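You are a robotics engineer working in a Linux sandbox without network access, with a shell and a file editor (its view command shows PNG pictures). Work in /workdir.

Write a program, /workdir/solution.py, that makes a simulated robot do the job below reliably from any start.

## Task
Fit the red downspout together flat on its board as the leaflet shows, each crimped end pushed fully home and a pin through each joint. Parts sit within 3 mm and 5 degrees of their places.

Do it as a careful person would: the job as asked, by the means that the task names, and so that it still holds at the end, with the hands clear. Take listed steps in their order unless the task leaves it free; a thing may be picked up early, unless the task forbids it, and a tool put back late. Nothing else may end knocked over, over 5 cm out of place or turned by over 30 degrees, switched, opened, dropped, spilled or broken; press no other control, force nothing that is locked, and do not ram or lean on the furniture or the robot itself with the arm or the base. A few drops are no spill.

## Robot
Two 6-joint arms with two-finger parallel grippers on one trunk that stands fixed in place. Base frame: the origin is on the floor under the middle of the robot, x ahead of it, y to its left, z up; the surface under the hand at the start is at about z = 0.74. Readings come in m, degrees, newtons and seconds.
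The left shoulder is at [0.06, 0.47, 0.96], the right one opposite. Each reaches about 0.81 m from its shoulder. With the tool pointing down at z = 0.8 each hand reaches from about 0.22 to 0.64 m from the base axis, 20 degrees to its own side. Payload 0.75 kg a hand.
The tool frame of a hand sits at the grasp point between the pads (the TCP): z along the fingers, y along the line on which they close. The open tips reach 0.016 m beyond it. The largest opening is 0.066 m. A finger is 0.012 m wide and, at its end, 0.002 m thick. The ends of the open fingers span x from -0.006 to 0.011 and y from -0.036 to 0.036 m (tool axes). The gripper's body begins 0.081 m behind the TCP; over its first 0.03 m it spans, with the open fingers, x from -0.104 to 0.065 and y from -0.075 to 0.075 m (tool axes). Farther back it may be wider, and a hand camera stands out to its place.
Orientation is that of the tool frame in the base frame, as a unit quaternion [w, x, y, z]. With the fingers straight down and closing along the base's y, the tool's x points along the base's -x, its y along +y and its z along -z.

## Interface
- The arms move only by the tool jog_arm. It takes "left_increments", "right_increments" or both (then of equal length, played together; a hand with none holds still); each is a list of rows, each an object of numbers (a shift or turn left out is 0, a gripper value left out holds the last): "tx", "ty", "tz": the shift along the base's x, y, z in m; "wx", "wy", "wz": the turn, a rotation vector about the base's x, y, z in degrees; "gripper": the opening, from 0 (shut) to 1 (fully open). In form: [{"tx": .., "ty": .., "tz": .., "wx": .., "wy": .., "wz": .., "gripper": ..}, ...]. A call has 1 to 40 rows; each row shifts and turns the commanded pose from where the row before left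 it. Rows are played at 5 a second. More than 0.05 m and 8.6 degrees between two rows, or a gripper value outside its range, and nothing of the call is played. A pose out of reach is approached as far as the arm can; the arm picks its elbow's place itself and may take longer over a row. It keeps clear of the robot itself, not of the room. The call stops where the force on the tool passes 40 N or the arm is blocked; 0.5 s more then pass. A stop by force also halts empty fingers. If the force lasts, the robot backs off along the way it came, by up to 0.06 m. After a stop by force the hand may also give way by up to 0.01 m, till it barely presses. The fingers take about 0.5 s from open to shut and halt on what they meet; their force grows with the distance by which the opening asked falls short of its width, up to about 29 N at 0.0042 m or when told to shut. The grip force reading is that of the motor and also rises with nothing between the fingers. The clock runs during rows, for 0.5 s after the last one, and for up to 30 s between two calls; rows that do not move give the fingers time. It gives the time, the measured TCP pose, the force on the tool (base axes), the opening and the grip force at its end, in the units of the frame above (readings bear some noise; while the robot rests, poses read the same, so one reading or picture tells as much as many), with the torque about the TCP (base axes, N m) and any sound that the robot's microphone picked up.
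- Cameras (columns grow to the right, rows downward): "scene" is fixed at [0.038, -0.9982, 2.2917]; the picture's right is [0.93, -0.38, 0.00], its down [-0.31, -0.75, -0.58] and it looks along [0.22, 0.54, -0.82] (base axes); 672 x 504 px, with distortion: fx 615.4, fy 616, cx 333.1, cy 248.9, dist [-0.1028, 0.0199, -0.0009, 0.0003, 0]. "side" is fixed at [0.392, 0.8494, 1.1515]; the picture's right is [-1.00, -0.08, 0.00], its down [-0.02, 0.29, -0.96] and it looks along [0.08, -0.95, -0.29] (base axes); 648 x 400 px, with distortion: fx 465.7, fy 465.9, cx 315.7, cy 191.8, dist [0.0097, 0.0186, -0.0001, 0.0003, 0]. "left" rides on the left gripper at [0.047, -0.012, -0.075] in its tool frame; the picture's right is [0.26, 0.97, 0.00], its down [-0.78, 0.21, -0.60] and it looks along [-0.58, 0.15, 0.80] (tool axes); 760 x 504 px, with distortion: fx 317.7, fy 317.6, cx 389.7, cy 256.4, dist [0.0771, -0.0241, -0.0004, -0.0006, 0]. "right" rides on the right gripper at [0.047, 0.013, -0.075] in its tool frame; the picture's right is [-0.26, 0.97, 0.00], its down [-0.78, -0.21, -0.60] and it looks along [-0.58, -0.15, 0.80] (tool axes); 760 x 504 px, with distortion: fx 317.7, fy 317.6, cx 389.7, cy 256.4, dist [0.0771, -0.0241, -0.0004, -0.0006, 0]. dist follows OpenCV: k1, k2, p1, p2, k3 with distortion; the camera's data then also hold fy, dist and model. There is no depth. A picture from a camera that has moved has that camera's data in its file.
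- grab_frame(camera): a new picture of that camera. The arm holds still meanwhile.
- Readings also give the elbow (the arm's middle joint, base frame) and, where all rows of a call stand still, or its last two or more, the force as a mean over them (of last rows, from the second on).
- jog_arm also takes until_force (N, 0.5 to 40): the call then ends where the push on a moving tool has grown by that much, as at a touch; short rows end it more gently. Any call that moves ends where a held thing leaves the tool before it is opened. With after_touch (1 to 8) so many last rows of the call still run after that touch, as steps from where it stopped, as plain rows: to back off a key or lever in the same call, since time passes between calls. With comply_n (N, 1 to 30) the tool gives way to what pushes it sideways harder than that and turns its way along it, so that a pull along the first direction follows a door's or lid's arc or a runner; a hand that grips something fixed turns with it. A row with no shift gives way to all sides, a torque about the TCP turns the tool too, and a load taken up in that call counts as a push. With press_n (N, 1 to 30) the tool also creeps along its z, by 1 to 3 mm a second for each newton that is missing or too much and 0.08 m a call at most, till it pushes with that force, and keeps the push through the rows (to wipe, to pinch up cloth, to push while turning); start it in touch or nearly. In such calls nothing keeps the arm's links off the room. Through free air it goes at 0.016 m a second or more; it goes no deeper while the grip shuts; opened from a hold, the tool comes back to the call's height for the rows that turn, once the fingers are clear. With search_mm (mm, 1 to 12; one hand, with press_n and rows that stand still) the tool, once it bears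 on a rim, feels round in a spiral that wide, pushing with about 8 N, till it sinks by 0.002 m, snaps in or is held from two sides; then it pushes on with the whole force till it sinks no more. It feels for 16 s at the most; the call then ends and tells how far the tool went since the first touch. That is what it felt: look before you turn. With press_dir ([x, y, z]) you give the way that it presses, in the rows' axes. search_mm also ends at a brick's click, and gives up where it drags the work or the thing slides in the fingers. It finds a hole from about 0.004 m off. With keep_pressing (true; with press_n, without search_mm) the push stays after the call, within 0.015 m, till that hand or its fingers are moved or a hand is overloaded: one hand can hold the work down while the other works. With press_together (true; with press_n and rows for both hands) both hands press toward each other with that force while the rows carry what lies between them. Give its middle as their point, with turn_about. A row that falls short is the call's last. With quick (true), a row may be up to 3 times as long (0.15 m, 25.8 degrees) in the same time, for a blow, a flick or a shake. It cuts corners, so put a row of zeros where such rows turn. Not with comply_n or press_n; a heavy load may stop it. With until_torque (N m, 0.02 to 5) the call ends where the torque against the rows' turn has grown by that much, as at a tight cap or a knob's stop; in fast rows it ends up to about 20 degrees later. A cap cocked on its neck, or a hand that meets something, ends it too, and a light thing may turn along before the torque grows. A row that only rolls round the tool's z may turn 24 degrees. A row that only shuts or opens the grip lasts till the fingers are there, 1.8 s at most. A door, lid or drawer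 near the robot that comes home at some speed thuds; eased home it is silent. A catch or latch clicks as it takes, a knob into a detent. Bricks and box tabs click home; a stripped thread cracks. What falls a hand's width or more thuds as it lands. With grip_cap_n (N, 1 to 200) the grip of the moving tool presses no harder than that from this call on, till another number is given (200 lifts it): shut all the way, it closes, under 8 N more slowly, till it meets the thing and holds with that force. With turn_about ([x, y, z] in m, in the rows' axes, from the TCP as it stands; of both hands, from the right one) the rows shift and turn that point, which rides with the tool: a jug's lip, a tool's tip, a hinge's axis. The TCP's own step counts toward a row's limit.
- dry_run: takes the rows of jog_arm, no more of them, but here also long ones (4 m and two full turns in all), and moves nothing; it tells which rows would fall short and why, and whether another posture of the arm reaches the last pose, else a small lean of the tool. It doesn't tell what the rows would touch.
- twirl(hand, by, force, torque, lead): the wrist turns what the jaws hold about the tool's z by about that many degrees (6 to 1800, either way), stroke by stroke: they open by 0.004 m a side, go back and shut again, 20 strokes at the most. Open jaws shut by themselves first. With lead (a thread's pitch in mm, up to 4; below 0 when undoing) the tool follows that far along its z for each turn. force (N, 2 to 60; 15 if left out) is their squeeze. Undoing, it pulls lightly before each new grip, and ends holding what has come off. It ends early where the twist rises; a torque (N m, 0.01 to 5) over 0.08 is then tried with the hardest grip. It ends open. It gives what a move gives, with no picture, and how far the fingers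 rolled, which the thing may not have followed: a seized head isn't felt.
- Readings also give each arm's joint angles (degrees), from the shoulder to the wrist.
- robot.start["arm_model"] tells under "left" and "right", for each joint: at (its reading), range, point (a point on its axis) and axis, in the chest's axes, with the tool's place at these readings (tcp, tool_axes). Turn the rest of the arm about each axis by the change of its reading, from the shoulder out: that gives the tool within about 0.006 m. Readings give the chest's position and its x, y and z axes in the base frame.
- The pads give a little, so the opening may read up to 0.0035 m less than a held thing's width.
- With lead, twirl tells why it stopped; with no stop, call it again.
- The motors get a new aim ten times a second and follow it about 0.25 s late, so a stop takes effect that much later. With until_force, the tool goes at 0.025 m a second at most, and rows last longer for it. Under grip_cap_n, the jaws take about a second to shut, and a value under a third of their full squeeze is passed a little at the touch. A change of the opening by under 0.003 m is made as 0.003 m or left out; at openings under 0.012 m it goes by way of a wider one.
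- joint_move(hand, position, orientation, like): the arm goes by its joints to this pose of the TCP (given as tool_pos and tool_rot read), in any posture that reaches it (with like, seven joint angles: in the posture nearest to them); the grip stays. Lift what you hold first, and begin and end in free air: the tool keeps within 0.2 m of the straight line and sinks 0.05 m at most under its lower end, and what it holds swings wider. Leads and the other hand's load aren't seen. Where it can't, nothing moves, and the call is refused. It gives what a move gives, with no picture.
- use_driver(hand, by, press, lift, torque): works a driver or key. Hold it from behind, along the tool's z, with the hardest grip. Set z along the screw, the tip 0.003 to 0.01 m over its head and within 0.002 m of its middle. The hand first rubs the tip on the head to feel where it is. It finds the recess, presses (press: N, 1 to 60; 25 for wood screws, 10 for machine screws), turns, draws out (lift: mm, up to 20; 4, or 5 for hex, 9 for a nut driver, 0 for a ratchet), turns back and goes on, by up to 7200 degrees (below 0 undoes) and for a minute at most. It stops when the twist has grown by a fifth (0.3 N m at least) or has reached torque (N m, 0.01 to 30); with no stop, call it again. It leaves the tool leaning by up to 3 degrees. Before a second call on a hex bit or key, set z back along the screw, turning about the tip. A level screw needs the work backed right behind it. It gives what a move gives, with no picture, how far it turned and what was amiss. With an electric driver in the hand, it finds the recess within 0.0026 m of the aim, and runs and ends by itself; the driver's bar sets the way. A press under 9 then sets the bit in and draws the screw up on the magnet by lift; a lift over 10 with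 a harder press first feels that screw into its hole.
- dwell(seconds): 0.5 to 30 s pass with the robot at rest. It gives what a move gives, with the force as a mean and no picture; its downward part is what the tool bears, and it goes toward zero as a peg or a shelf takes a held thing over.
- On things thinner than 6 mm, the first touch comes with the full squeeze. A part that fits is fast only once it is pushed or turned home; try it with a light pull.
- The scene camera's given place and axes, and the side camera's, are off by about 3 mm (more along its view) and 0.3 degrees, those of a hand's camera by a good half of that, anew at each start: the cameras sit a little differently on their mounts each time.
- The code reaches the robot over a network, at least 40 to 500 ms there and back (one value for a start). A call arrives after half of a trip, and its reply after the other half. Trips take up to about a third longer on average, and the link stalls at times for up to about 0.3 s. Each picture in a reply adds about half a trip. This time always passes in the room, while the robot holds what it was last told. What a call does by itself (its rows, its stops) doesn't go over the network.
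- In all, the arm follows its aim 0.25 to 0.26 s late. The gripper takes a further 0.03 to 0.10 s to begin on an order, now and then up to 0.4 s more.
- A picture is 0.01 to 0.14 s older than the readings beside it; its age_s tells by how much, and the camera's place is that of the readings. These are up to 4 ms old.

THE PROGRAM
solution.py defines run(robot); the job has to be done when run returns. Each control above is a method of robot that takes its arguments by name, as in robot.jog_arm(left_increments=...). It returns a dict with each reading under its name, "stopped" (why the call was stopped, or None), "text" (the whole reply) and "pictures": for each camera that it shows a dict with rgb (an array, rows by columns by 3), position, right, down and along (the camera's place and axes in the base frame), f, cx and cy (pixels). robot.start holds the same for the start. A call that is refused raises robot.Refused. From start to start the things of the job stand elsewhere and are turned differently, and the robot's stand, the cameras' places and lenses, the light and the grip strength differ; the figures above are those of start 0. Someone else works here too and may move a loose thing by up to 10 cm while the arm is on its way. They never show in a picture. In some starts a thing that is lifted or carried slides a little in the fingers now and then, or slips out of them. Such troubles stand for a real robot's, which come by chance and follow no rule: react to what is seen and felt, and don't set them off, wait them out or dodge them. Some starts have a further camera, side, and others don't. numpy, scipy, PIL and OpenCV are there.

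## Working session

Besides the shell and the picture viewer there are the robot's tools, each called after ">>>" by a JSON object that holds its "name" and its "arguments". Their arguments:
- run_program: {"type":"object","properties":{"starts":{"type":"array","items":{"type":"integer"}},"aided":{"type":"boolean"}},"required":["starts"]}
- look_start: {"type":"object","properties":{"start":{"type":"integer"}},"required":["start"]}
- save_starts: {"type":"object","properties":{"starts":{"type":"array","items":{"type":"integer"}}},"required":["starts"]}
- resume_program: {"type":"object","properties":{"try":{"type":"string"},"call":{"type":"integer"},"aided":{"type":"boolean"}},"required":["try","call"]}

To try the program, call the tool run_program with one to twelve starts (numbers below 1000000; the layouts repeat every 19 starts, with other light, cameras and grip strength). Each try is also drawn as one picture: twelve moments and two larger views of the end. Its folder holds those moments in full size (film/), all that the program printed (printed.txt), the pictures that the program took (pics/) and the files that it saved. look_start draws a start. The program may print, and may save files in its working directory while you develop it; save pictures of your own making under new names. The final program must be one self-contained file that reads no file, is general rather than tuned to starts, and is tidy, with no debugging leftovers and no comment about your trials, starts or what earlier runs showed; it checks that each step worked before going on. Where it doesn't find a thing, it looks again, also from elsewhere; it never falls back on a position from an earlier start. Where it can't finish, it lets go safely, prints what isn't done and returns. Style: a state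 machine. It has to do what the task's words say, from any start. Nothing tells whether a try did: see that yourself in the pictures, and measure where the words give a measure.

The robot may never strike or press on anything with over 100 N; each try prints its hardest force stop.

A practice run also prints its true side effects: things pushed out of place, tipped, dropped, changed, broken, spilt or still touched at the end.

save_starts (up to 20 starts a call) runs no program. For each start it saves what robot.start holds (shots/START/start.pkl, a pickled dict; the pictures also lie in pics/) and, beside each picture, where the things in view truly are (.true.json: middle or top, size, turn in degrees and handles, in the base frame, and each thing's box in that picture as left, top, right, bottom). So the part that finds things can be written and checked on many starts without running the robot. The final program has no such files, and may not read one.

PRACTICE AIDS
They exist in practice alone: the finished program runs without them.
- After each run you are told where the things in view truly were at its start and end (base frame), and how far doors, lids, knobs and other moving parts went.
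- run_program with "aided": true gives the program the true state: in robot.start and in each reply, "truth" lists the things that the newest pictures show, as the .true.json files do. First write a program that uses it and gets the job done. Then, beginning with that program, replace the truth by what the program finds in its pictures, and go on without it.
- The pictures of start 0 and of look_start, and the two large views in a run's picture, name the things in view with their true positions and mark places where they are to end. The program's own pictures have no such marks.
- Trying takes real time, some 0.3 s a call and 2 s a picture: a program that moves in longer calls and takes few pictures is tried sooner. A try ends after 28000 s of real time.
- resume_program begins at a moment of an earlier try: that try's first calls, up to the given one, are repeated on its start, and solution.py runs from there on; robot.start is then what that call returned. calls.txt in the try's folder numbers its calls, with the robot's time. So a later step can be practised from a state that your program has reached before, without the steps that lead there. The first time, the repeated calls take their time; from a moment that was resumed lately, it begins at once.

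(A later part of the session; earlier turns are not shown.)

```bash
cd /workdir; cat src/g_plan.py src/i_route.py
```

```text
# ---------------------------------------------------------------- what is where

ANCHOR = 3                                                  # the long pipe, on which the leaflet builds
STEPS = [(2, 3), (1, 2), (0, 1), (4, 3), (5, 4)]            # the leaflet's order: a part, and the one it is fitted to
PIN_ORDER = [4, 3, 2, 1, 5]                                 # parts whose mouths take a pin, the far ones first
BRANCHES = [(4, 5), (2, 1, 0)]                              # the parts that hang on each end of the long pipe
LINE_UP = CRIMP + 0.012                                     # how far from home a part is set down before it is pushed in
ENTERED = CRIMP - 0.005                                     # under this gap a crimp is in its mouth


class World:
    """The board and the things on it."""

    def __init__(self, board, things):
        self.board, self.things = board, list(things)

    def without(self, *gone):
        return World(self.board, [t for t in self.things if t not in gone])

    def plus(self, *more):
        return World(self.board, self.things + list(more))

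    def clearance(self, points):
        """How far points stay from the things, from the rack and from the clutter round the board."""
        p = to_local(self.board, points)
        beside = (np.abs(p[..., :2] - RACK_PLACE[:2]) - RACK_HALF).max(-1)
        d = box_distance(beside, p[..., 2] - BOARD_Z - RACK_HEIGHT)
        inside = np.minimum(BOARD_HALF[0] - p[..., 0], BOARD_HALF[1] - np.abs(p[..., 1]))
        d = np.minimum(d, np.minimum(box_distance(inside + 0.03, p[..., 2] - BOARD_Z - 0.06), BOARD_HALF[0] + 0.1 - p[..., 0]))
        for thing in self.things:
            near = norm(points[..., :2] - to_world(thing.place, thing.middle)[:2]) < thing.reach + 0.07
            near &= points[..., 2] < TOP_Z + 0.1
            if near.any():
                d[near] = np.minimum(d[near], thing.distance(points[near]))
                if thing.pinned:
                    d[near] = np.minimum(d[near], thing.pin_distance(points[near]))
        return d

    def room(self, thing, places, lift=0.0):
        """How far a thing stays from all others at each of some places."""
        places = np.atleast_2d(places)
        points = thing.hull @ rot_z(-places[:, 2]) + np.c_[places[:, :2], np.full(len(places), lift)][:, None]
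        return self.clearance(points).min(1)

    def holds(self, thing, place):
        """How far a thing lies inside the board's edge."""
        return on_board(self.board, to_world(place, thing.hull)).min()


def home(parts, moving, fixed, gap=0.0, offset=0.0, kink=0.0, place=None):
    """Where a part lies when it is fitted to its neighbour (at place, if given), or with a gap, an offset and a kink."""
    place, joint = parts[fixed].place if place is None else place, np.array([gap, offset, kink])
    if moving < fixed:
        return compose(compose(place, invert(joint)), invert(parts[moving].station(parts[moving].length)))
    return compose(compose(place, parts[fixed].station(parts[fixed].length)), joint)


def seam(parts, moving, fixed):
    """How the mouth of a joint stands to the shoulder of its crimp: gap, offset and kink."""
    crimp, mouth = parts[min(moving, fixed)], parts[max(moving, fixed)]
    return relative(compose(crimp.place, crimp.station(crimp.length)), mouth.place)


def assembly(parts, anchor):
    """The parts as they will lie round the long pipe at this place, and as they are lined up before."""
    places, lined_up = {ANCHOR: anchor}, []
    for moving, fixed in STEPS:
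        places[moving] = home(parts, moving, fixed, place=places[fixed])
        lined_up.append(parts[moving].at(home(parts, moving, fixed, LINE_UP, place=places[fixed])))
    return [part.at(places[i]) for i, part in enumerate(parts)], lined_up


def link_up(parts, views):
    """Refines the places of the pinned parts, as a chain that can only kink, by the pins' buttons and the seams.

    Returns for each part with a pin how far that pin's top leans."""
    buttons = [{i: spot for i in PIN_ORDER for spot in [find_button(view, parts[i])] if spot is not None} for view in views]
    gaps = [min(dark_line(views, parts[max(step)]) or 0, 0.002) for step in STEPS]

    def chain(x):
        places = {ANCHOR: parts[ANCHOR].place + x[:3]}
        for (moving, fixed), gap, kink in zip(STEPS, gaps, x[3:]):
            places[moving] = home(parts, moving, fixed, gap, 0, kink, places[fixed])
        return [places[i] for i in range(len(parts))]

    def misfits(x):
        places = chain(x)
        misses = [relative(compose(part.place, part.middle), compose(place, part.middle)) / [0.004, 0.001, 0.5]
                  for part, place in zip(parts, places)]
        for seen in filter(None, buttons):
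            off = np.array([(spot - parts[i].hole(places[i]))[:2] for i, spot in seen.items()])
            misses += list((off - 0.85 * np.clip(np.median(off, 0), -0.0015, 0.0015)) / 0.0004)     # each view is a little off as a whole
        return np.concatenate(misses)

    guess = np.r_[0, 0, 0, [seam(parts, *step)[2] for step in STEPS]]
    best = least_squares(misfits, guess, loss='cauchy', f_scale=2, x_scale='jac', max_nfev=60).x
    for part, place in zip(parts, chain(best)):
        part.place = place
    tops = {i: [seen[i] for seen in buttons if i in seen] for i in PIN_ORDER}
    return {i: norm((np.median(spots, 0) - parts[i].hole())[:2]) if spots else 0.0 for i, spots in tops.items()}


def skew(parts, branch, leans):
    """How far the parts of a branch and the tops of its pins lie from their places round the long pipe, at most."""
    final = assembly(parts, parts[ANCHOR].place)[0]
    lines = {i: parts[i].points([0], 0, inset=0.01) for i in branch}
    offs = [norm(to_world(parts[i].place, line) - to_world(final[i].place, line)).max() for i, line in lines.items()]
    return max(offs + [leans[max(step)] for step in STEPS if step[0] in branch])


# ---------------------------------------------------------------- grasps

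PIN_PLAY = 0.015                        # by how much the fingers open wider than a pin
PIN_OPENING = 2 * PIN_RADIUS + PIN_PLAY
FINGERTIP = np.array([[-0.003, 0, 0.016], [0.009, 0, 0.016]])
PLATFORM_FRONT, PLATFORM_TOP = 0.18, 0.825
CARRY_LIFTS = (0.028, 0.105)            # over pins and rack, and over pipes


def hand_shape(hand, pose, opening):
    """Spheres that hold the hand with a small margin, in some poses: centres, radii and the count of the fingers' spheres."""
    depth, across, outer, side = combinations([0, 0.15, 0.33, 0.55, 0.78, 1], [0, 0.5, 1], [0, 1], [-1, 1])
    low, high = FINGERTIP[0, 0] - 0.023 * depth, FINGERTIP[1, 0] + 0.017 * depth
    fingers = np.c_[low + (high - low) * across, side * outer * (0.003 + 0.022 * depth), 0.016 - 0.076 * depth, 0.003 + 0.001 * depth]
    body = [[0, y, -0.092, 0.033] for y in np.linspace(-0.052, 0.052, 5)] + [[0, 0, z, 0.043] for z in (-0.13, -0.165, -0.2)]
    cameras = [[0.055, -0.013 * hand.sign, -0.085, 0.02], [-0.045, 0, -0.125, 0.03],
               [-0.08, -0.008, -0.113, 0.033], [-0.08, 0.008, -0.113, 0.033]]
    shape = np.r_[fingers, body, cameras, hand.load]
    spread = np.outer(np.r_[side, np.zeros(len(shape) - len(side))], [0, 0.5, 0])
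    centres = shape[:, :3] + np.asarray(opening)[..., None, None] * spread
    return pose[0][..., None, :] + centres @ np.swapaxes(pose[1], -1, -2), shape[:, 3], len(fingers)


def hand_room(hand, pose, opening, world):
    """How far the hand stays from everything, in each of some poses; only the fingers may touch the board."""
    points, radii, fingers = hand_shape(hand, pose, opening)
    over_board = (points[..., fingers:, 2] - radii[fingers:]).min(-1) - BOARD_Z
    return np.minimum((world.clearance(points) - radii).min(-1), over_board)


def platform_room(hand, q, opening):
    """How far the hand stays from the robot's own platform, as the robot reckons it."""
    points, radii, _ = hand_shape(hand, hand.read_pose(q), opening)
    return (box_distance(points[..., 0] - PLATFORM_FRONT, points[..., 2] - PLATFORM_TOP) - radii).min(-1)


def pose_cost(hand, poses, opening, world):
    """For rows of poses that the hand passes in turn: a cost that grows near limits and things, infinite if it cannot."""
    q = hand.joints(poses)
    leeway = np.where(np.abs(np.diff(q, axis=1)).max((1, 2), initial=0) < 40, hand.leeway(q).min(1), -1)
    room = np.full(len(q), -1.0)
    good = leeway > 0
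    opening = np.broadcast_to(opening, len(q))[good, None]
    room[good] = np.minimum(hand_room(hand, (poses[0][good], poses[1][good]), opening, world),
                            platform_room(hand, q[good], opening)).min(1, initial=1)
    failures = sum((np.abs(q - failed).max(2) < 6).any(1) for failed in hand.shunned)
    return np.where(room > 0, 1.5 * np.exp(-np.abs(leeway) / 3) + 2 * np.exp(-np.abs(room) / 0.005) + 3 * failures, np.inf)


def tool_poses(grasp, places, lifts):
    """The tool's poses for each of some grasps (rows) of a thing at some places and lifts (columns)."""
    places, lifts = np.broadcast_arrays(np.atleast_2d(places), np.reshape(lifts, (-1, 1)))
    turn = rot_z(places[:, 2])
    return apply(turn, grasp[0][:, None]) + np.c_[places[:, :2], lifts[:, 0]], turn @ grasp[1][:, None]


class Grasps:
    """The ways in which a hand can hold a thing, with their costs. A twist is by how much the fingers turn it as they shut."""

    def __init__(self, position, rotation, cost, lean, twist, width, opening):
        self.pose = position, rotation
        self.cost, self.lean, self.twist, self.width, self.opening = np.broadcast_arrays(cost, lean, twist, width, opening)

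    def columns(self):
        return (*self.pose, self.cost, self.lean, self.twist, self.width, self.opening)

    def __getitem__(self, pick):
        return Grasps(*(column[pick] for column in self.columns()))

    def __add__(self, more):
        return Grasps(*map(np.concatenate, zip(self.columns(), more.columns())))

    def taking(self):
        """The tool's poses before the fingers shut."""
        turn = rot_z(self.twist)
        return apply(turn, self.pose[0]), turn @ self.pose[1]


def part_grasps(hand, part):
    """Across the straight stretches, the tool leaning along the pipe."""
    stretch = [0.012, 0.022, BEND_END + 0.011] if part.bend else np.linspace(0.014, part.length - 0.014, int(part.length / 0.02))
    s, lean, roll, z = combinations(stretch, [0, -12, 12, -25, 25, -35, 35, -45, 45, -53, 53, -61, 61], [0, 180], [0.056, 0.063])
    stations = np.array([part.station(a) for a in s])
    pose = np.c_[stations[:, :2], BOARD_Z + z], attitude(stations[:, 2], lean, roll)
    cost = norm(stations[:, :2] - part.middle[:2]) * 12 + np.abs(lean) / 60 + (z - 0.056) * 60
    points, radii, fingers = hand_shape(hand, pose, 2 * HALF_WIDTH)
    d = part.distance(points, np.zeros(3))
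    fits = (d[:, :fingers].min(1) > -0.0008) & ((d - radii)[:, fingers:].min(1) > 0)
    return Grasps(*pose, cost, lean, 0, 2 * HALF_WIDTH, FULL_OPENING)[fits]


def body_grasps(leans, rolls, tilts, twists, plays):
    """Across a pin's body with a fingertip on the board, the tool leaning along the pin and tilted to its side."""
    lean, roll, tilt, twist, play = combinations(leans, rolls, tilts, twists, plays)
    r = rot(0, tilt) @ attitude(0, lean, roll)
    corners = FINGERTIP @ np.swapaxes(r, 1, 2)
    lowest = corners[np.arange(len(r)), corners[..., 2].argmin(1)]
    ahead = np.where(lean == 0, lowest[:, 0] - corners[..., 0].mean(1), -0.002 * np.sign(lean)) - 0.002 * (lean > 0)
    height = BOARD_Z + np.abs(np.sin(np.radians(tilt))) * 0.0095
    position = np.c_[ahead, (PIN_Z - height) * np.tan(np.radians(tilt)), height] - lowest
    cost = np.abs(lean) / 80 + np.abs(tilt) / 10 + np.abs(twist) / 16 + (PIN_PLAY - play) * 120
    width = 2 * PIN_RADIUS
    return Grasps(position, r, cost, lean, twist, width, width + play)[play > 0.006 + np.abs(twist) * 0.0002]


def end_grasps(leans, rolls, twists, plays):
    """From a pin's button to its tip, the tool leaning across the pin."""
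    lean, roll, twist, play = combinations(leans, rolls, twists, plays)
    r = attitude(90, lean, roll)
    corners = FINGERTIP @ np.swapaxes(r, 1, 2)
    slant, middle = np.radians(lean), corners.mean(1)
    ahead = (PIN_RADIUS - middle[:, 2] + corners[..., 2].min(1)) * np.tan(slant)
    position = np.c_[0 * lean + (PIN_SHANK - PIN_BUTTON) / 2, ahead - middle[:, 1], BOARD_Z - corners[..., 2].min(1)]
    length = PIN_BUTTON + PIN_BODY + PIN_SHANK
    cost = 0.9 + np.abs(lean) / 80 + np.abs(twist) / 10 + (PIN_PLAY - play) * 120
    return Grasps(position, r, cost, lean, twist, length, length + play)


PIN_LEANS = [0, -12, 12, -25, 25, -37, 37, -48, 48]
PIN_GRASPS = (body_grasps(PIN_LEANS, [0, 180], [0, -10, 10, -20, 20], [0, -14, 14, -28, 28], [PIN_PLAY, 0.009])
              + end_grasps(PIN_LEANS, [0, 180], [0, -8, 8], [PIN_PLAY, 0.009]))
DRIVING_GRASPS = body_grasps([35, 30, 42], [180], [0], [0, -10, 10], [PIN_PLAY])     # the tip stands out on the camera's side
DRIVING_GRASPS.cost = np.abs(DRIVING_GRASPS.lean - 35) / 15 + np.abs(DRIVING_GRASPS.twist) / 12


def grasps_of(hand, thing):
    return PIN_GRASPS if isinstance(thing, Pin) else part_grasps(hand, thing)


def reach_cost(hand, thing, place, grasps, world, taking=True):
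    """What it costs to come down round a thing at a place with the open hand, for each grasp."""
    poses = tool_poses(grasps.taking() if taking else grasps.pose, place, np.array([0, 0.5, 1]) * thing.hover)
    return pose_cost(hand, poses, grasps.opening, world)


# ---------------------------------------------------------------- routes and viewpoints

CEILING = TOP_Z + 0.04                  # over it nothing stands on the board


def headroom(hand, pose, opening):
    points, radii, _ = hand_shape(hand, pose, opening)
    return (points[..., 2] - radii).min(-1) - CEILING


def exits(hand, q, world):
    """Joint angles over the ceiling between which and q the hand can move directly, with what each costs."""
    p, r = hand.true_pose(q)
    rise = max(0.0, -headroom(hand, (p, r), hand.opening))
    ways = np.array([UP, -r[:, 2] / max(-r[2, 2], 0.3), UP + 0.5 * np.r_[-r[:2, 2], 0], UP + 0.3 * r[:, 1], UP - 0.3 * r[:, 1]])
    shifts = np.concatenate([ways * (rise + more) for more in (0.012, 0.05)])
    lifted = [q - np.array([0, a, 0, 0, -a * keep, 0]) for a in (0, 5, 10, 16, 24) for keep in (0, 1)]
    ends = np.r_[hand.joints((p + shifts, r + np.zeros((len(shifts), 1, 1)))), lifted]
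    ends = ends[hand.leeway(ends) > min(0, hand.leeway(q)) - 0.5]
    ends = ends[headroom(hand, hand.true_pose(ends), hand.opening) > 0]
    room = hand_room(hand, hand.true_pose(between(q, ends, 10)), hand.opening, world)
    wanted = np.minimum(0.02, np.minimum(room[:, :1], 0.02) + np.linspace(0, 0.02, 10))
    return ends, 0.005 * np.abs(ends - q).max(1) + 100 * np.maximum(0, wanted - room).max(1)


def route(hand, goal, world):
    """Joint angles by which the hand swings to goal: out from among the things, over them, and in again."""
    (outs, out_cost), (ins, in_cost) = exits(hand, hand.goal, world), exits(hand, goal, world)
    for pair in np.argsort((out_cost[:, None] + in_cost).ravel()):
        a, b = outs[pair // len(ins)], ins[pair % len(ins)]
        poses = hand.true_pose(between(a, b, 16))
        if headroom(hand, poses, hand.opening).min() > -0.002 and hand_room(hand, poses, hand.opening, world).min() > 0.008:
            stops = [hand.goal, a, b, goal]
            return [q for last, q in zip(stops, stops[1:]) if np.abs(q - last).max() > 0.01] or [goal]
    raise Trouble(f'the {hand.side} hand has no free way')


def in_sight(hand, poses, spots):
    """How well the hand's camera shows each of some spots past the open fingers, in each of some poses."""
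    sights = spots - (poses[0] + apply(poses[1], hand.mount[0]))[:, None]
    c = sights @ poses[1] @ hand.mount[1]
    x, y = np.abs(c[..., 0]) / np.maximum(c[..., 2], 1e-3), c[..., 1] / np.maximum(c[..., 2], 1e-3)
    free = (y > -0.7) & ((y < -0.35) & (x < 0.9) | (y < -0.02) & (x < 0.25))
    far = norm(sights)
    return free * np.minimum(1, 0.19 / far)**2 * (sights[..., 2] / far)**2


def viewpoints(hand, spots, weights, world, count):
    """Joint angles for up to count pictures, from different sides, that together show some spots best."""
    middle = weights @ spots / weights.sum()
    aims = [middle] + [(middle + spots[k]) / 2 for k in ((spots - middle)[:, :2] @ along(np.arange(0, 360, 90))[:, :2].T).argmax(0)]
    yaw, lean, roll, far, aim = combinations(heading(middle - hand.shoulder) + np.array([-35, 0, 35]), [-18, 0, 18, 35, 50],
                                             range(-150, 180, 30), [0.17, 0.22, 0.28], range(len(aims)))
    r = attitude(yaw, lean, roll)
    sight = r @ hand.mount[1] @ [0, -0.43, 0.9]
    p = np.array(aims)[aim.astype(int)] - sight * far[:, None] - r @ hand.mount[0]
    q = hand.joints((p, r))
    good = np.flatnonzero(hand.leeway(q) > 3)
    good = good[headroom(hand, (p[good], r[good]), FULL_OPENING) > 0.003]
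    good = good[hand_room(hand, (p[good], r[good]), FULL_OPENING, world) > 0.03]
    q, sight, shown = q[good], sight[good], in_sight(hand, (p[good], r[good]), spots)
    chosen, seen, fresh, last = [], 0.0, np.ones(len(q), bool), hand.goal
    while len(chosen) < count and fresh.any():
        score = np.sqrt(seen + shown) @ weights / weights.sum() - 0.0006 * np.abs(q - last).max(1)
        k = np.where(fresh, score, -np.inf).argmax()
        chosen.append(q[k])
        seen, last = seen + shown[k], q[k]
        fresh &= sight @ sight[k] < np.cos(np.radians(14))
    return chosen
```

```bash
cd /workdir; cat src/d_hand.py src/e_kit.py dev/trace.py
```

```text
# ---------------------------------------------------------------- moving the hands

ROW_KEYS = ('tx', 'ty', 'tz', 'wx', 'wy', 'wz')
NO_PUSH = np.zeros(6)
LEAST_RUN_UP = np.array([0.65, 0.25, 0.35, 0.35, 0.35, 0.4])


class Trouble(Exception):
    """A step did not work out."""


class Hand(Arm):
    """An arm with its servo: the soft joints are led through their friction and the rest is learnt as a bias."""

    def __init__(self, side, robot):
        super().__init__(side)
        self.robot = robot
        self.note(robot.start)
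        self.command = self.read_pose(self.q)
        self.goal, self.bias, self.way = self.q, np.zeros(6), np.zeros(6)
        self.opening = FULL_OPENING

    def note(self, reply):
        q = np.array(reply[self.side + '_joint angles'], float)[[0, 1, 3, 4, 5, 6]]
        q[[0, 3, 5]] *= -self.sign
        finer = self.read_joints((np.array(reply[self.side + '_tool_pos']), self.read_pose(q)[1]))
        self.q = finer if np.abs(finer - q).max() < 0.5 else q
        self.width = reply[self.side + '_width']

    @property
    def pose(self):
        return self.true_pose(self.q)

    def aim(self, q, push):
        """The command under which the arm comes to q; push is the share of each joint's friction to overcome."""
        load = 1.0 + 10.0 * norm((self.read_pose(np.r_[q[:4], 0, 0])[0] - self.shoulder)[:2])
        friction = np.array([0.3, 0.09 * load, 0.5, 0.13, 0.1, 0.33])
        p, r = self.read_pose(q + friction * push - [0, 0.15 * load, 0.5, 0, 0, 0])
        return p + self.bias[:3], r @ to_matrix(self.bias[3:])

    def play(self, rows):
        for first in range(0, len(rows), 40):
            reply = self.robot.jog_arm(**{self.side + '_increments': rows[first:first + 40]})
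            self.note(reply)
            if reply['stopped'] or 'is now the measured one' in reply['text']:
                self.goal, self.command = self.q, self.aim(self.q, NO_PUSH)
                raise Trouble(f'the {self.side} hand was stopped: {reply["stopped"]}')

    def follow(self, path, pushes=None):
        """Moves along a path of joint angles, one set a row; at its end the joints are left in the middle of their play."""
        if pushes is None:
            pushes = np.tanh(np.diff([self.goal, *path], axis=0) / 0.05)
        self.way = pushes[-1]
        aims = [self.aim(q, push) for q, push in zip(path, pushes)]
        rows = []
        for aim in aims + aims[-1:] * 2 + [self.aim(path[-1], NO_PUSH)]:
            shift, turn = aim[0] - self.command[0], to_turn(aim[1] @ self.command[1].T)
            count = 1 + int(max(norm(shift) / 0.049, norm(turn) / 8.5))
            shift, turn = (shift / count).round(4), (turn / count).round(2)         # as finely as the robot takes them
            rows += [dict(zip(ROW_KEYS, map(float, np.r_[shift, turn])))] * count
            self.command = self.command[0] + shift * count, to_matrix(turn * count) @ self.command[1]
        self.goal = path[-1]
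        self.play(rows)

    def line(self, poses, speed, steady=False):
        """Moves the tool along straight lines through true poses. If steady, all joints go on the way that they came."""
        stops, last = [], self.true_pose(self.goal)
        for pose in poses:
            far = max(norm(pose[0] - last[0]), norm(to_turn(pose[1] @ last[1].T)) * 0.002)
            count = 1 + int(far / speed * 5)
            stops += [blend(last, pose, (k + 1) / count) for k in range(count)]
            last = pose
        path = self.joints(tuple(map(np.array, zip(*stops))))
        if self.leeway(path).min() < -2:
            raise Trouble(f'the {self.side} hand cannot follow a straight line there')
        self.follow(path, [self.way] * len(path) if steady else None)

    def shift(self, by, speed):
        p, r = self.true_pose(self.goal)
        self.line([(p + by, r)], speed)

    def swing(self, stops):
        """Moves through free air by the joints, from one set of angles to the next."""
        path = []
        for a, b in zip([self.goal, *stops], stops):
            far = max(norm(self.read_pose(b)[0] - self.read_pose(a)[0]) / 0.04, np.abs(b - a).max() / 7)
            ease = np.linspace(0, 1, 3 + int(far * 1.3))[1:]
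            path += [a + (b - a) * t for t in ease - np.sin(2 * np.pi * ease) / 14]
        self.follow(path)
        self.learn(0.6)

    def miss(self):
        """By how much the tool misses its goal: a shift, and a turn in its own axes."""
        goal, now = self.read_pose(self.goal), self.read_pose(self.q)
        return np.r_[goal[0] - now[0], to_turn(now[1].T @ goal[1])]

    def learn(self, gain):
        self.bias += gain * self.miss()

    def run_up(self, start, pose, onward, within, tries=3):
        """Comes from start to a pose, each joint turning the way that it will go on to onward, so that its friction
        stays the same. Corrects the bias and comes again until the tool misses by less than within."""
        first, last, beyond = (self.joints(p) for p in (start, pose, onward))
        if self.leeway(np.array([first, last, beyond])).min() < -2:
            raise Trouble(f'the {self.side} hand does not reach there')
        way = np.sign(beyond - last)
        first = last - way * np.maximum(way * (last - first), LEAST_RUN_UP)
        for gain in (0.8, 0.5, 0.4)[:tries]:
            back, forth = between(self.goal, first, 4)[[1, 2, 3, 3]], between(first, last, 6)[1:]
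            self.follow([*back, *forth], [np.tanh((first - self.goal) / 0.1)] * len(back) + [way] * len(forth))
            if norm(self.miss()[:3]) < within:
                return
            self.learn(gain)

    def trim(self, point, target, within, tries=8):
        """Lowers the tool in short steps until its point is at a target. It is steered by the wrist, which has least friction."""
        for _ in range(tries):
            p, r = self.pose
            miss = target - p - r @ point
            if norm(miss[:2]) < within and miss[2] > -0.001:
                return
            p, r = self.true_pose(self.goal)
            wrist = p - r[:, 2] * WRIST_TO_TCP
            lever = p + r @ point - wrist
            aside = np.r_[miss[:2], -lever[:2] @ miss[:2] / lever[2]]
            turn = to_matrix(0.6 * np.degrees(np.cross(lever, aside) / (lever @ lever)))
            drop = np.clip(miss[2] - 0.6 * aside[2], -0.0015, 0.0015)
            q = self.joints((wrist + turn @ (p - wrist) + UP * drop, turn @ r))
            self.follow([q], [np.tanh((q - self.goal) / 0.05) * [1, 1, 1, 0.5, 0.5, 0.5]])

    def relax(self):
        """Takes the strain out of the joints where the hand stands."""
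        self.follow([self.q], [NO_PUSH])

    def grip(self, opening):
        self.opening = opening
        self.play([{'gripper': float(min(1.0, opening / FULL_OPENING))}, {}])

    def look(self):
        return View(self, self.robot.grab_frame(camera=self.side)['pictures'][self.side])

    def own_pose(self, x, y, z, yaw, lean, roll):
        """A pose given for the left hand, mirrored for the right one."""
        return np.array([x, y * self.sign, z]), attitude(yaw * self.sign, lean, roll * self.sign)


# ---------------------------------------------------------------- the kit
# What lies flat has a place: x, y and yaw. A part's place is that of its mouth, looking down the pipe.

BOARD_HALF = np.array([0.18, 0.45])
RACK_PLACE, RACK_HALF, RACK_HEIGHT = np.array([-0.1442, -0.0544, 0.0]), np.array([0.015, 0.106]), 0.018
HALF_WIDTH, HALF_HEIGHT, CORNER = 0.0285, 0.04, 0.012       # the pipes' section
TOP_Z = BOARD_Z + 2 * HALF_HEIGHT
CRIMP, CRIMP_STEP, CRIMP_TAPER = 0.028, 0.0011, 0.0026
BEND_START, BEND_RADIUS, BEND_ANGLE = 0.0346, 0.0615, 75.0
BEND_END = BEND_START + np.radians(BEND_ANGLE) * BEND_RADIUS
HOLE_INSET, HOLE_RADIUS, HOLE_Z = 0.015, 0.00275, TOP_Z - 0.0015
PIN_RADIUS, PIN_BODY, PIN_SHANK, PIN_BUTTON = 0.0065, 0.022, 0.015, 0.005
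PIN_Z, BUTTON_Z = BOARD_Z + PIN_RADIUS, TOP_Z + PIN_BODY + PIN_BUTTON      # of a lying pin's axis and a standing pin's top


def to_world(place, points):
    """Points, or places, given relative to a place; heights are kept."""
    return np.asarray(points, float) @ rot_z(place[2]).T + [place[0], place[1], 0]


def to_local(place, points):
    return (np.asarray(points, float) - [place[0], place[1], 0]) @ rot_z(place[2])


def compose(a, b):
    return to_world(a, b) + [0, 0, a[2]]


def relative(a, b):
    """Place b as seen from place a."""
    return np.r_[to_local(a, b)[:2], wrap(b[2] - a[2])]


def invert(a):
    return relative(a, np.zeros(3))


def box_distance(a, b):
    """Signed distance to a corner, from the signed distances to its two faces."""
    return np.hypot(np.maximum(a, 0), np.maximum(b, 0)) + np.minimum(np.maximum(a, b), 0)


class Thing:
    """Something that lies on the board. A grasp is a pose of the tool relative to its place."""

    def at(self, place):
        twin = copy.copy(self)
        twin.place = place
        return twin


class Part(Thing):
    """A pipe or an elbow: length runs from the mouth to the crimp's shoulder, bend is 1 to the left."""

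    hover, skim = 0.06, 0.045           # how far over its grasp the open hand looks at it, and just clears it

    def __init__(self, name, length, bend=0):
        self.name, self.length, self.bend = name, length, bend
        self.place, self.pinned = None, False
        self.reach = (length + CRIMP) / 2 + HALF_WIDTH
        self.middle = np.r_[self.points([0], 0).mean(0)[:2], 0]
        self.hull = np.concatenate([self.points([-0.016, 0.016], BOARD_Z), self.points([-HALF_WIDTH, 0, HALF_WIDTH], BOARD_Z + CORNER)])

    def station(self, s):
        """Place of the middle line at s from the mouth."""
        if not self.bend or s < BEND_START:
            return np.array([s, 0.0, 0.0])
        a = min((s - BEND_START) / BEND_RADIUS, np.radians(BEND_ANGLE))
        arc = [BEND_START + BEND_RADIUS * np.sin(a), self.bend * BEND_RADIUS * (1 - np.cos(a)), self.bend * np.degrees(a)]
        return compose(arc, [max(0.0, s - BEND_END), 0, 0])

    def distance(self, points, place=None):
        """Signed distance of points from the part's hull."""
        p = to_local(self.place if place is None else place, points)
        s, n = p[..., 0], p[..., 1]
        if self.bend:
            x, y = s - BEND_START, BEND_RADIUS - n * self.bend
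            a = np.arctan2(x, y)
            a = np.clip(np.where(a < -2.5, np.pi, a), 0, np.radians(BEND_ANGLE))
            s = BEND_START + BEND_RADIUS * a + x * np.cos(a) - y * np.sin(a)
            n = BEND_RADIUS - x * np.sin(a) - y * np.cos(a)
        beyond = s - self.length
        slim = CORNER + CRIMP_STEP * np.clip(beyond / 0.002, 0, 1) + CRIMP_TAPER * np.clip(beyond / CRIMP, 0, 1)
        height = np.abs(p[..., 2] - BOARD_Z - HALF_HEIGHT)
        section = box_distance(np.abs(n) - HALF_WIDTH + slim, height - HALF_HEIGHT + slim) - CORNER
        return box_distance(section, np.maximum(-s, beyond - CRIMP))

    def points(self, offsets, z, step=0.012, inset=0.0):
        """Points in the part's own axes on lines along it."""
        end = self.length + CRIMP - inset
        stations = [self.station(s) for s in np.linspace(inset, end, 2 + int(end / step))]
        return np.concatenate([to_world(st, [[0, n, z] for n in offsets]) for st in stations])

    def hole(self, place=None):
        return to_world(self.place if place is None else place, [HOLE_INSET, 0, HOLE_Z])

    def pin_distance(self, points):
        """Distance of points from a pin that stands in the hole."""
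        off = points - self.hole()
        return box_distance(norm(off[..., :2]) - PIN_RADIUS, np.abs(off[..., 2] - 0.015) - 0.015)


class Pin(Thing):
    """A lying pin. Its place is the middle of its body, looking towards the tip."""

    name, pinned = 'pin', False
    hover, skim = 0.04, 0.015
    reach, middle = PIN_BODY / 2 + PIN_SHANK, np.zeros(3)
    hull = np.array([[x, y, BOARD_Z] for x in (-0.011, 0, 0.011) for y in (-PIN_RADIUS, PIN_RADIUS)]
                    + [[x, 0, PIN_Z] for x in (-0.016, 0.018, 0.026)])

    def __init__(self, place):
        self.place = place

    def distance(self, points, place=None):
        p = to_local(self.place if place is None else place, points)
        x, r = p[..., 0], np.hypot(p[..., 1], p[..., 2] - PIN_Z)
        metal = box_distance(np.maximum(-x - PIN_BUTTON, x - PIN_SHANK) - PIN_BODY / 2, r - 0.0025)
        return np.minimum(box_distance(np.abs(x) - PIN_BODY / 2, r - PIN_RADIUS), metal)


def make_kit():
    """The parts in the way that water runs through them."""
    elbow = BEND_END + 0.022
    return [Part('top elbow', elbow, 1), Part('short pipe', 0.07), Part('second elbow', elbow, -1),
            Part('long pipe', 0.17), Part('bottom elbow', elbow, -1), Part('medium pipe', 0.11)]


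import builtins
def print(*a,**k):
    with open('trace.txt','a') as f: builtins.print(*a,file=f)
    if any(w in str(a[0]) for w in('TROUBLE','TRUE','Done','Not done','Last')): builtins.print(*a)
_lu=link_up
def link_up(parts,views):
    r=_lu(parts,views); print('     buttons',*[v.arm.side[0]+':'+''.join('BSALCM'[i] for i in range(1,6) if find_button(v,parts[i]) is not None) for v in views],'leans',*['%s%.1f'%('BSALCM'[i],x*1e3) for i,x in r.items()],'gaps',*['%.1f'%(1e3*(dark_line(views,parts[max(s)]) or 0)) for s in STEPS]); return r
def main(robot):
    resume=RESUME
    T0=robot.truth; t00=time.time()
    class J(Job):
        G=None
        def nm(s,t): return 'p' if isinstance(t,Pin) else 'BSALCM'[s.parts.index(t)]
        def err(s,t):
            if s.G is None or not robot.truth: return ''
            T=things(robot,s.G)
            try: q=min(true_pins(T),key=lambda q:norm(q[:2]-t.place[:2])) if isinstance(t,Pin) else true_of(t,t.place,T)
            except ValueError: return s.nm(t)+'?'
            return s.nm(t)+str((relative(q,t.place)*[1e3,1e3,1]).round(1))
        def observe(s,views,th,reach=.006):
            old=[t.place for t in th]
            try: Job.observe(s,views,th,reach)
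            finally: print('     seen',robot.n,*[s.err(t)+' moved'+str((relative(o,t.place)*[1e3,1e3,1]).round(1)) for t,o in zip(th,old)])
        def sink_pin(s,part,tip,target):
            hand=s.hold[0]; f=lambda:((hand.pose[0]+hand.pose[1]@tip-target)*1e3).round(1); tr=[f()]; old=hand.shift
            def sh(*a): old(*a); tr.append(f())
            hand.shift=sh
            try: ok=Job.sink_pin(s,part,tip,target)
            finally: del hand.shift
            print('       sink',robot.n,ok,'tip',(tip*1e3).round(1),'aim',(to_local(part.place,target)[:2]*1e3-[15,0]).round(1),*tr); return ok
        def slide_home(s,moving,fixed,shut):
            hand,part,_,held=s.hold; old=hand.play; tr=[]; sg=1 if moving<fixed else -1
            nose=np.r_[part.station(part.length*(sg>0))[:2],BOARD_Z]; loc=(nose-held[0][0])@held[1][0]
            def f():
                keep=part.place; part.place=s.held_place(); g=seam(s.parts,moving,fixed); part.place=keep
                tr.append('%.1f/%.1f/%.0f/z%.1f'%((g[0]-shut)*1e3,g[1]*1e3,g[2],((hand.pose[0]+hand.pose[1]@loc)[2]-BOARD_Z)*1e3))
            def pl(r): old(r); f()
            f(); hand.play=pl
            try: Job.slide_home(s,moving,fixed,shut)
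            finally: del hand.play; print('       slide',*tr)
        def straighten(s):
            hand=s.move.hand; old=hand.play; tr=[]
            def pl(r):
                old(r)
                if s.hold and s.hold[3] is not None:
                    p=s.held_place(); g=compose(s.move.thing.place,relative(*s.move.places)); m=s.move.thing.middle; tr.append(str(np.r_[(to_world(p,m)-to_world(g,m))[:2]*1e3,wrap(p[2]-g[2]),(hand.pose[0][2]-s.hold[3][0][0,2])*1e3].round(1)))
            hand.play=pl
            try: return Job.straighten(s)
            finally: del hand.play; print('       nudge',*tr)
        def take(s,hand,thing,grasp):
            held=Job.take(s,hand,thing,grasp)
            if held is not None: print('     held',robot.n,((held[0]-grasp.pose[0])[0]*1e3).round(1),to_turn(held[1][0]@grasp.pose[1][0].T).round(1),hand.width)
            return held
        def locate(s,views):
            if s.G is None and T0:
                try: s.G=anchor(views,[t for t in T0 if 'board' in t['name']][0])
                except Exception as e: print('no anchor',e)
            ok=Job.locate(s,views); keep=robot.truth
            if not s.moves: robot.truth=T0
            print('  located',ok,*[s.err(t) or s.nm(t) if t.place is not None else s.nm(t)+'-NONE' for t in s.parts+s.pins]); robot.truth=keep
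            return ok
        def note_standing_pins(s,views,parts):
            Job.note_standing_pins(s,views,parts)
            if len(s.built)==5: print('     standing',[[int(h) for h in (pin_stands(v,p) for v in views) if h is not None] for p in parts])
        def run(s,state=State.SURVEY):
            while state is not State.END:
                if state is State.DECIDE: s.save()
                else:
                    d=''
                    if state in(State.CARRY,State.PUSH,State.STRAIGHTEN):
                        m=s.move; g=m.grasp; d=f"{s.nm(m.thing)} {m.hand.side} lean{g.lean[0]:.0f} tw{g.twist[0]:.0f} tilt{np.degrees(np.arcsin(g.pose[1][0,2,1])):.0f} w{g.width[0]*1e3:.0f}/{g.opening[0]*1e3:.0f} lift{m.lift} cost{m.cost:.1f} {m.thing.place.round(3)}->{m.places[-1].round(3)}"
                    if state is State.PIN: d=f"{s.nm(s.parts[max(s.step)])} {s.move[0].side} lean{s.move[2].lean[0]:.0f} tw{s.move[2].twist[0]:.0f} {s.move[1].place.round(3)}"
                    print(f'{robot.n} [{time.time()-t00:.0f}s]',state.name,d,flush=True)
                was=state
                try: state=getattr(s,state.name.lower())()
                except (Trouble,robot.Refused) as e:
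                    s.troubles.append(str(e)); print('  !! TROUBLE',robot.n,e,flush=True); state=State.RECOVER if state is not State.LEAVE else State.END
                    if len(s.troubles)>STOP_AT: return
                if was is State.INSPECT and s.skews:
                    f=lambda k,fin:[s.nm(s.parts[i])+str((np.r_[(to_world(k[i].place,k[i].middle)-to_world(fin[i].place,k[i].middle))[:2]*1e3,wrap(k[i].place[2]-fin[i].place[2])]).round(1)) for i in (2,1,0,4,5)]
                    print('     skew',*['%.1f'%(1e3*x) for x in s.skews.values()],*f(s.parts,assembly(s.parts,s.parts[3].place)[0]),'L',s.parts[3].place,'kinks',np.array([seam(s.parts,*t)[2] for t in STEPS]).round(1))
                    if robot.truth and s.G is not None:
                        robot.grab_frame(camera='scene')
                        try: k=fine_truth(robot.truth); print('     true        ',*f(k,assembly(k,k[3].place)[0]),'L',k[3].place,'kinks',np.array([seam(k,*t)[2] for t in STEPS]).round(1),'tilts',[t['tilt'] for t in robot.truth if 'sheet pin' in t['name']])
                        except Exception as e: print('     no truth',e)
                if was is State.MEASURE: print('     seam',*[s.nm(s.parts[i]) for i in s.step],(seam(s.parts,*s.step)*[1e3,1e3,1]).round(1),'gap %.1f'%(1e3*s.gaps.get(s.step,np.nan)))
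        def save(s):
            d={k:v for k,v in s.__dict__.items() if k not in('robot','attempt','move','hold','hands','parts','pins','out','driven')}
            pickle.dump((d,[{k:v for k,v in h.__dict__.items() if k!='robot'} for h in s.hands],[(p.place,p.pinned) for p in s.parts],[p.place for p in s.pins],[h in s.out for h in s.hands]),open(f'job{robot.n+N0}.pkl','wb'))
    j=J(robot); N0=0
    if resume:
        d,hs,ps,pins,out=pickle.load(open(f'/workdir/runs/{resume[0]}/job{resume[1]}.pkl','rb')); j.__dict__.update(d); robot.n=resume[1]; j.troubles=[]; j.gaps=d.get('gaps',d.get('measured')); j.skews={}
        for h,x in zip(j.hands,hs): h.__dict__.update(x)
        for p,x in zip(j.parts,ps): p.place,p.pinned=x
        j.driven=[p for p in j.parts if p.pinned]; j.pins=[Pin(p) for p in pins]; j.out=[h for h,o in zip(j.hands,out) if o]
    if EXPERIMENT: return EXPERIMENT(j,robot)
    j.run(State.DECIDE if resume else State.SURVEY)
    robot.grab_frame(camera='scene')
    if robot.truth:
        T=things(robot,(0,np.zeros(3))); k=make_kit()
        if j.G is not None and all(q.place is not None for q in j.parts):
            for p,q in zip(k,j.parts): p.place=true_of(q,q.place,things(robot,j.G))
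            print('TRUE seams',*[(seam(k,*s)*[1e3,1e3,1]).round(1) for s in STEPS])
STOP_AT=2
RESUME=None
EXPERIMENT=None
```

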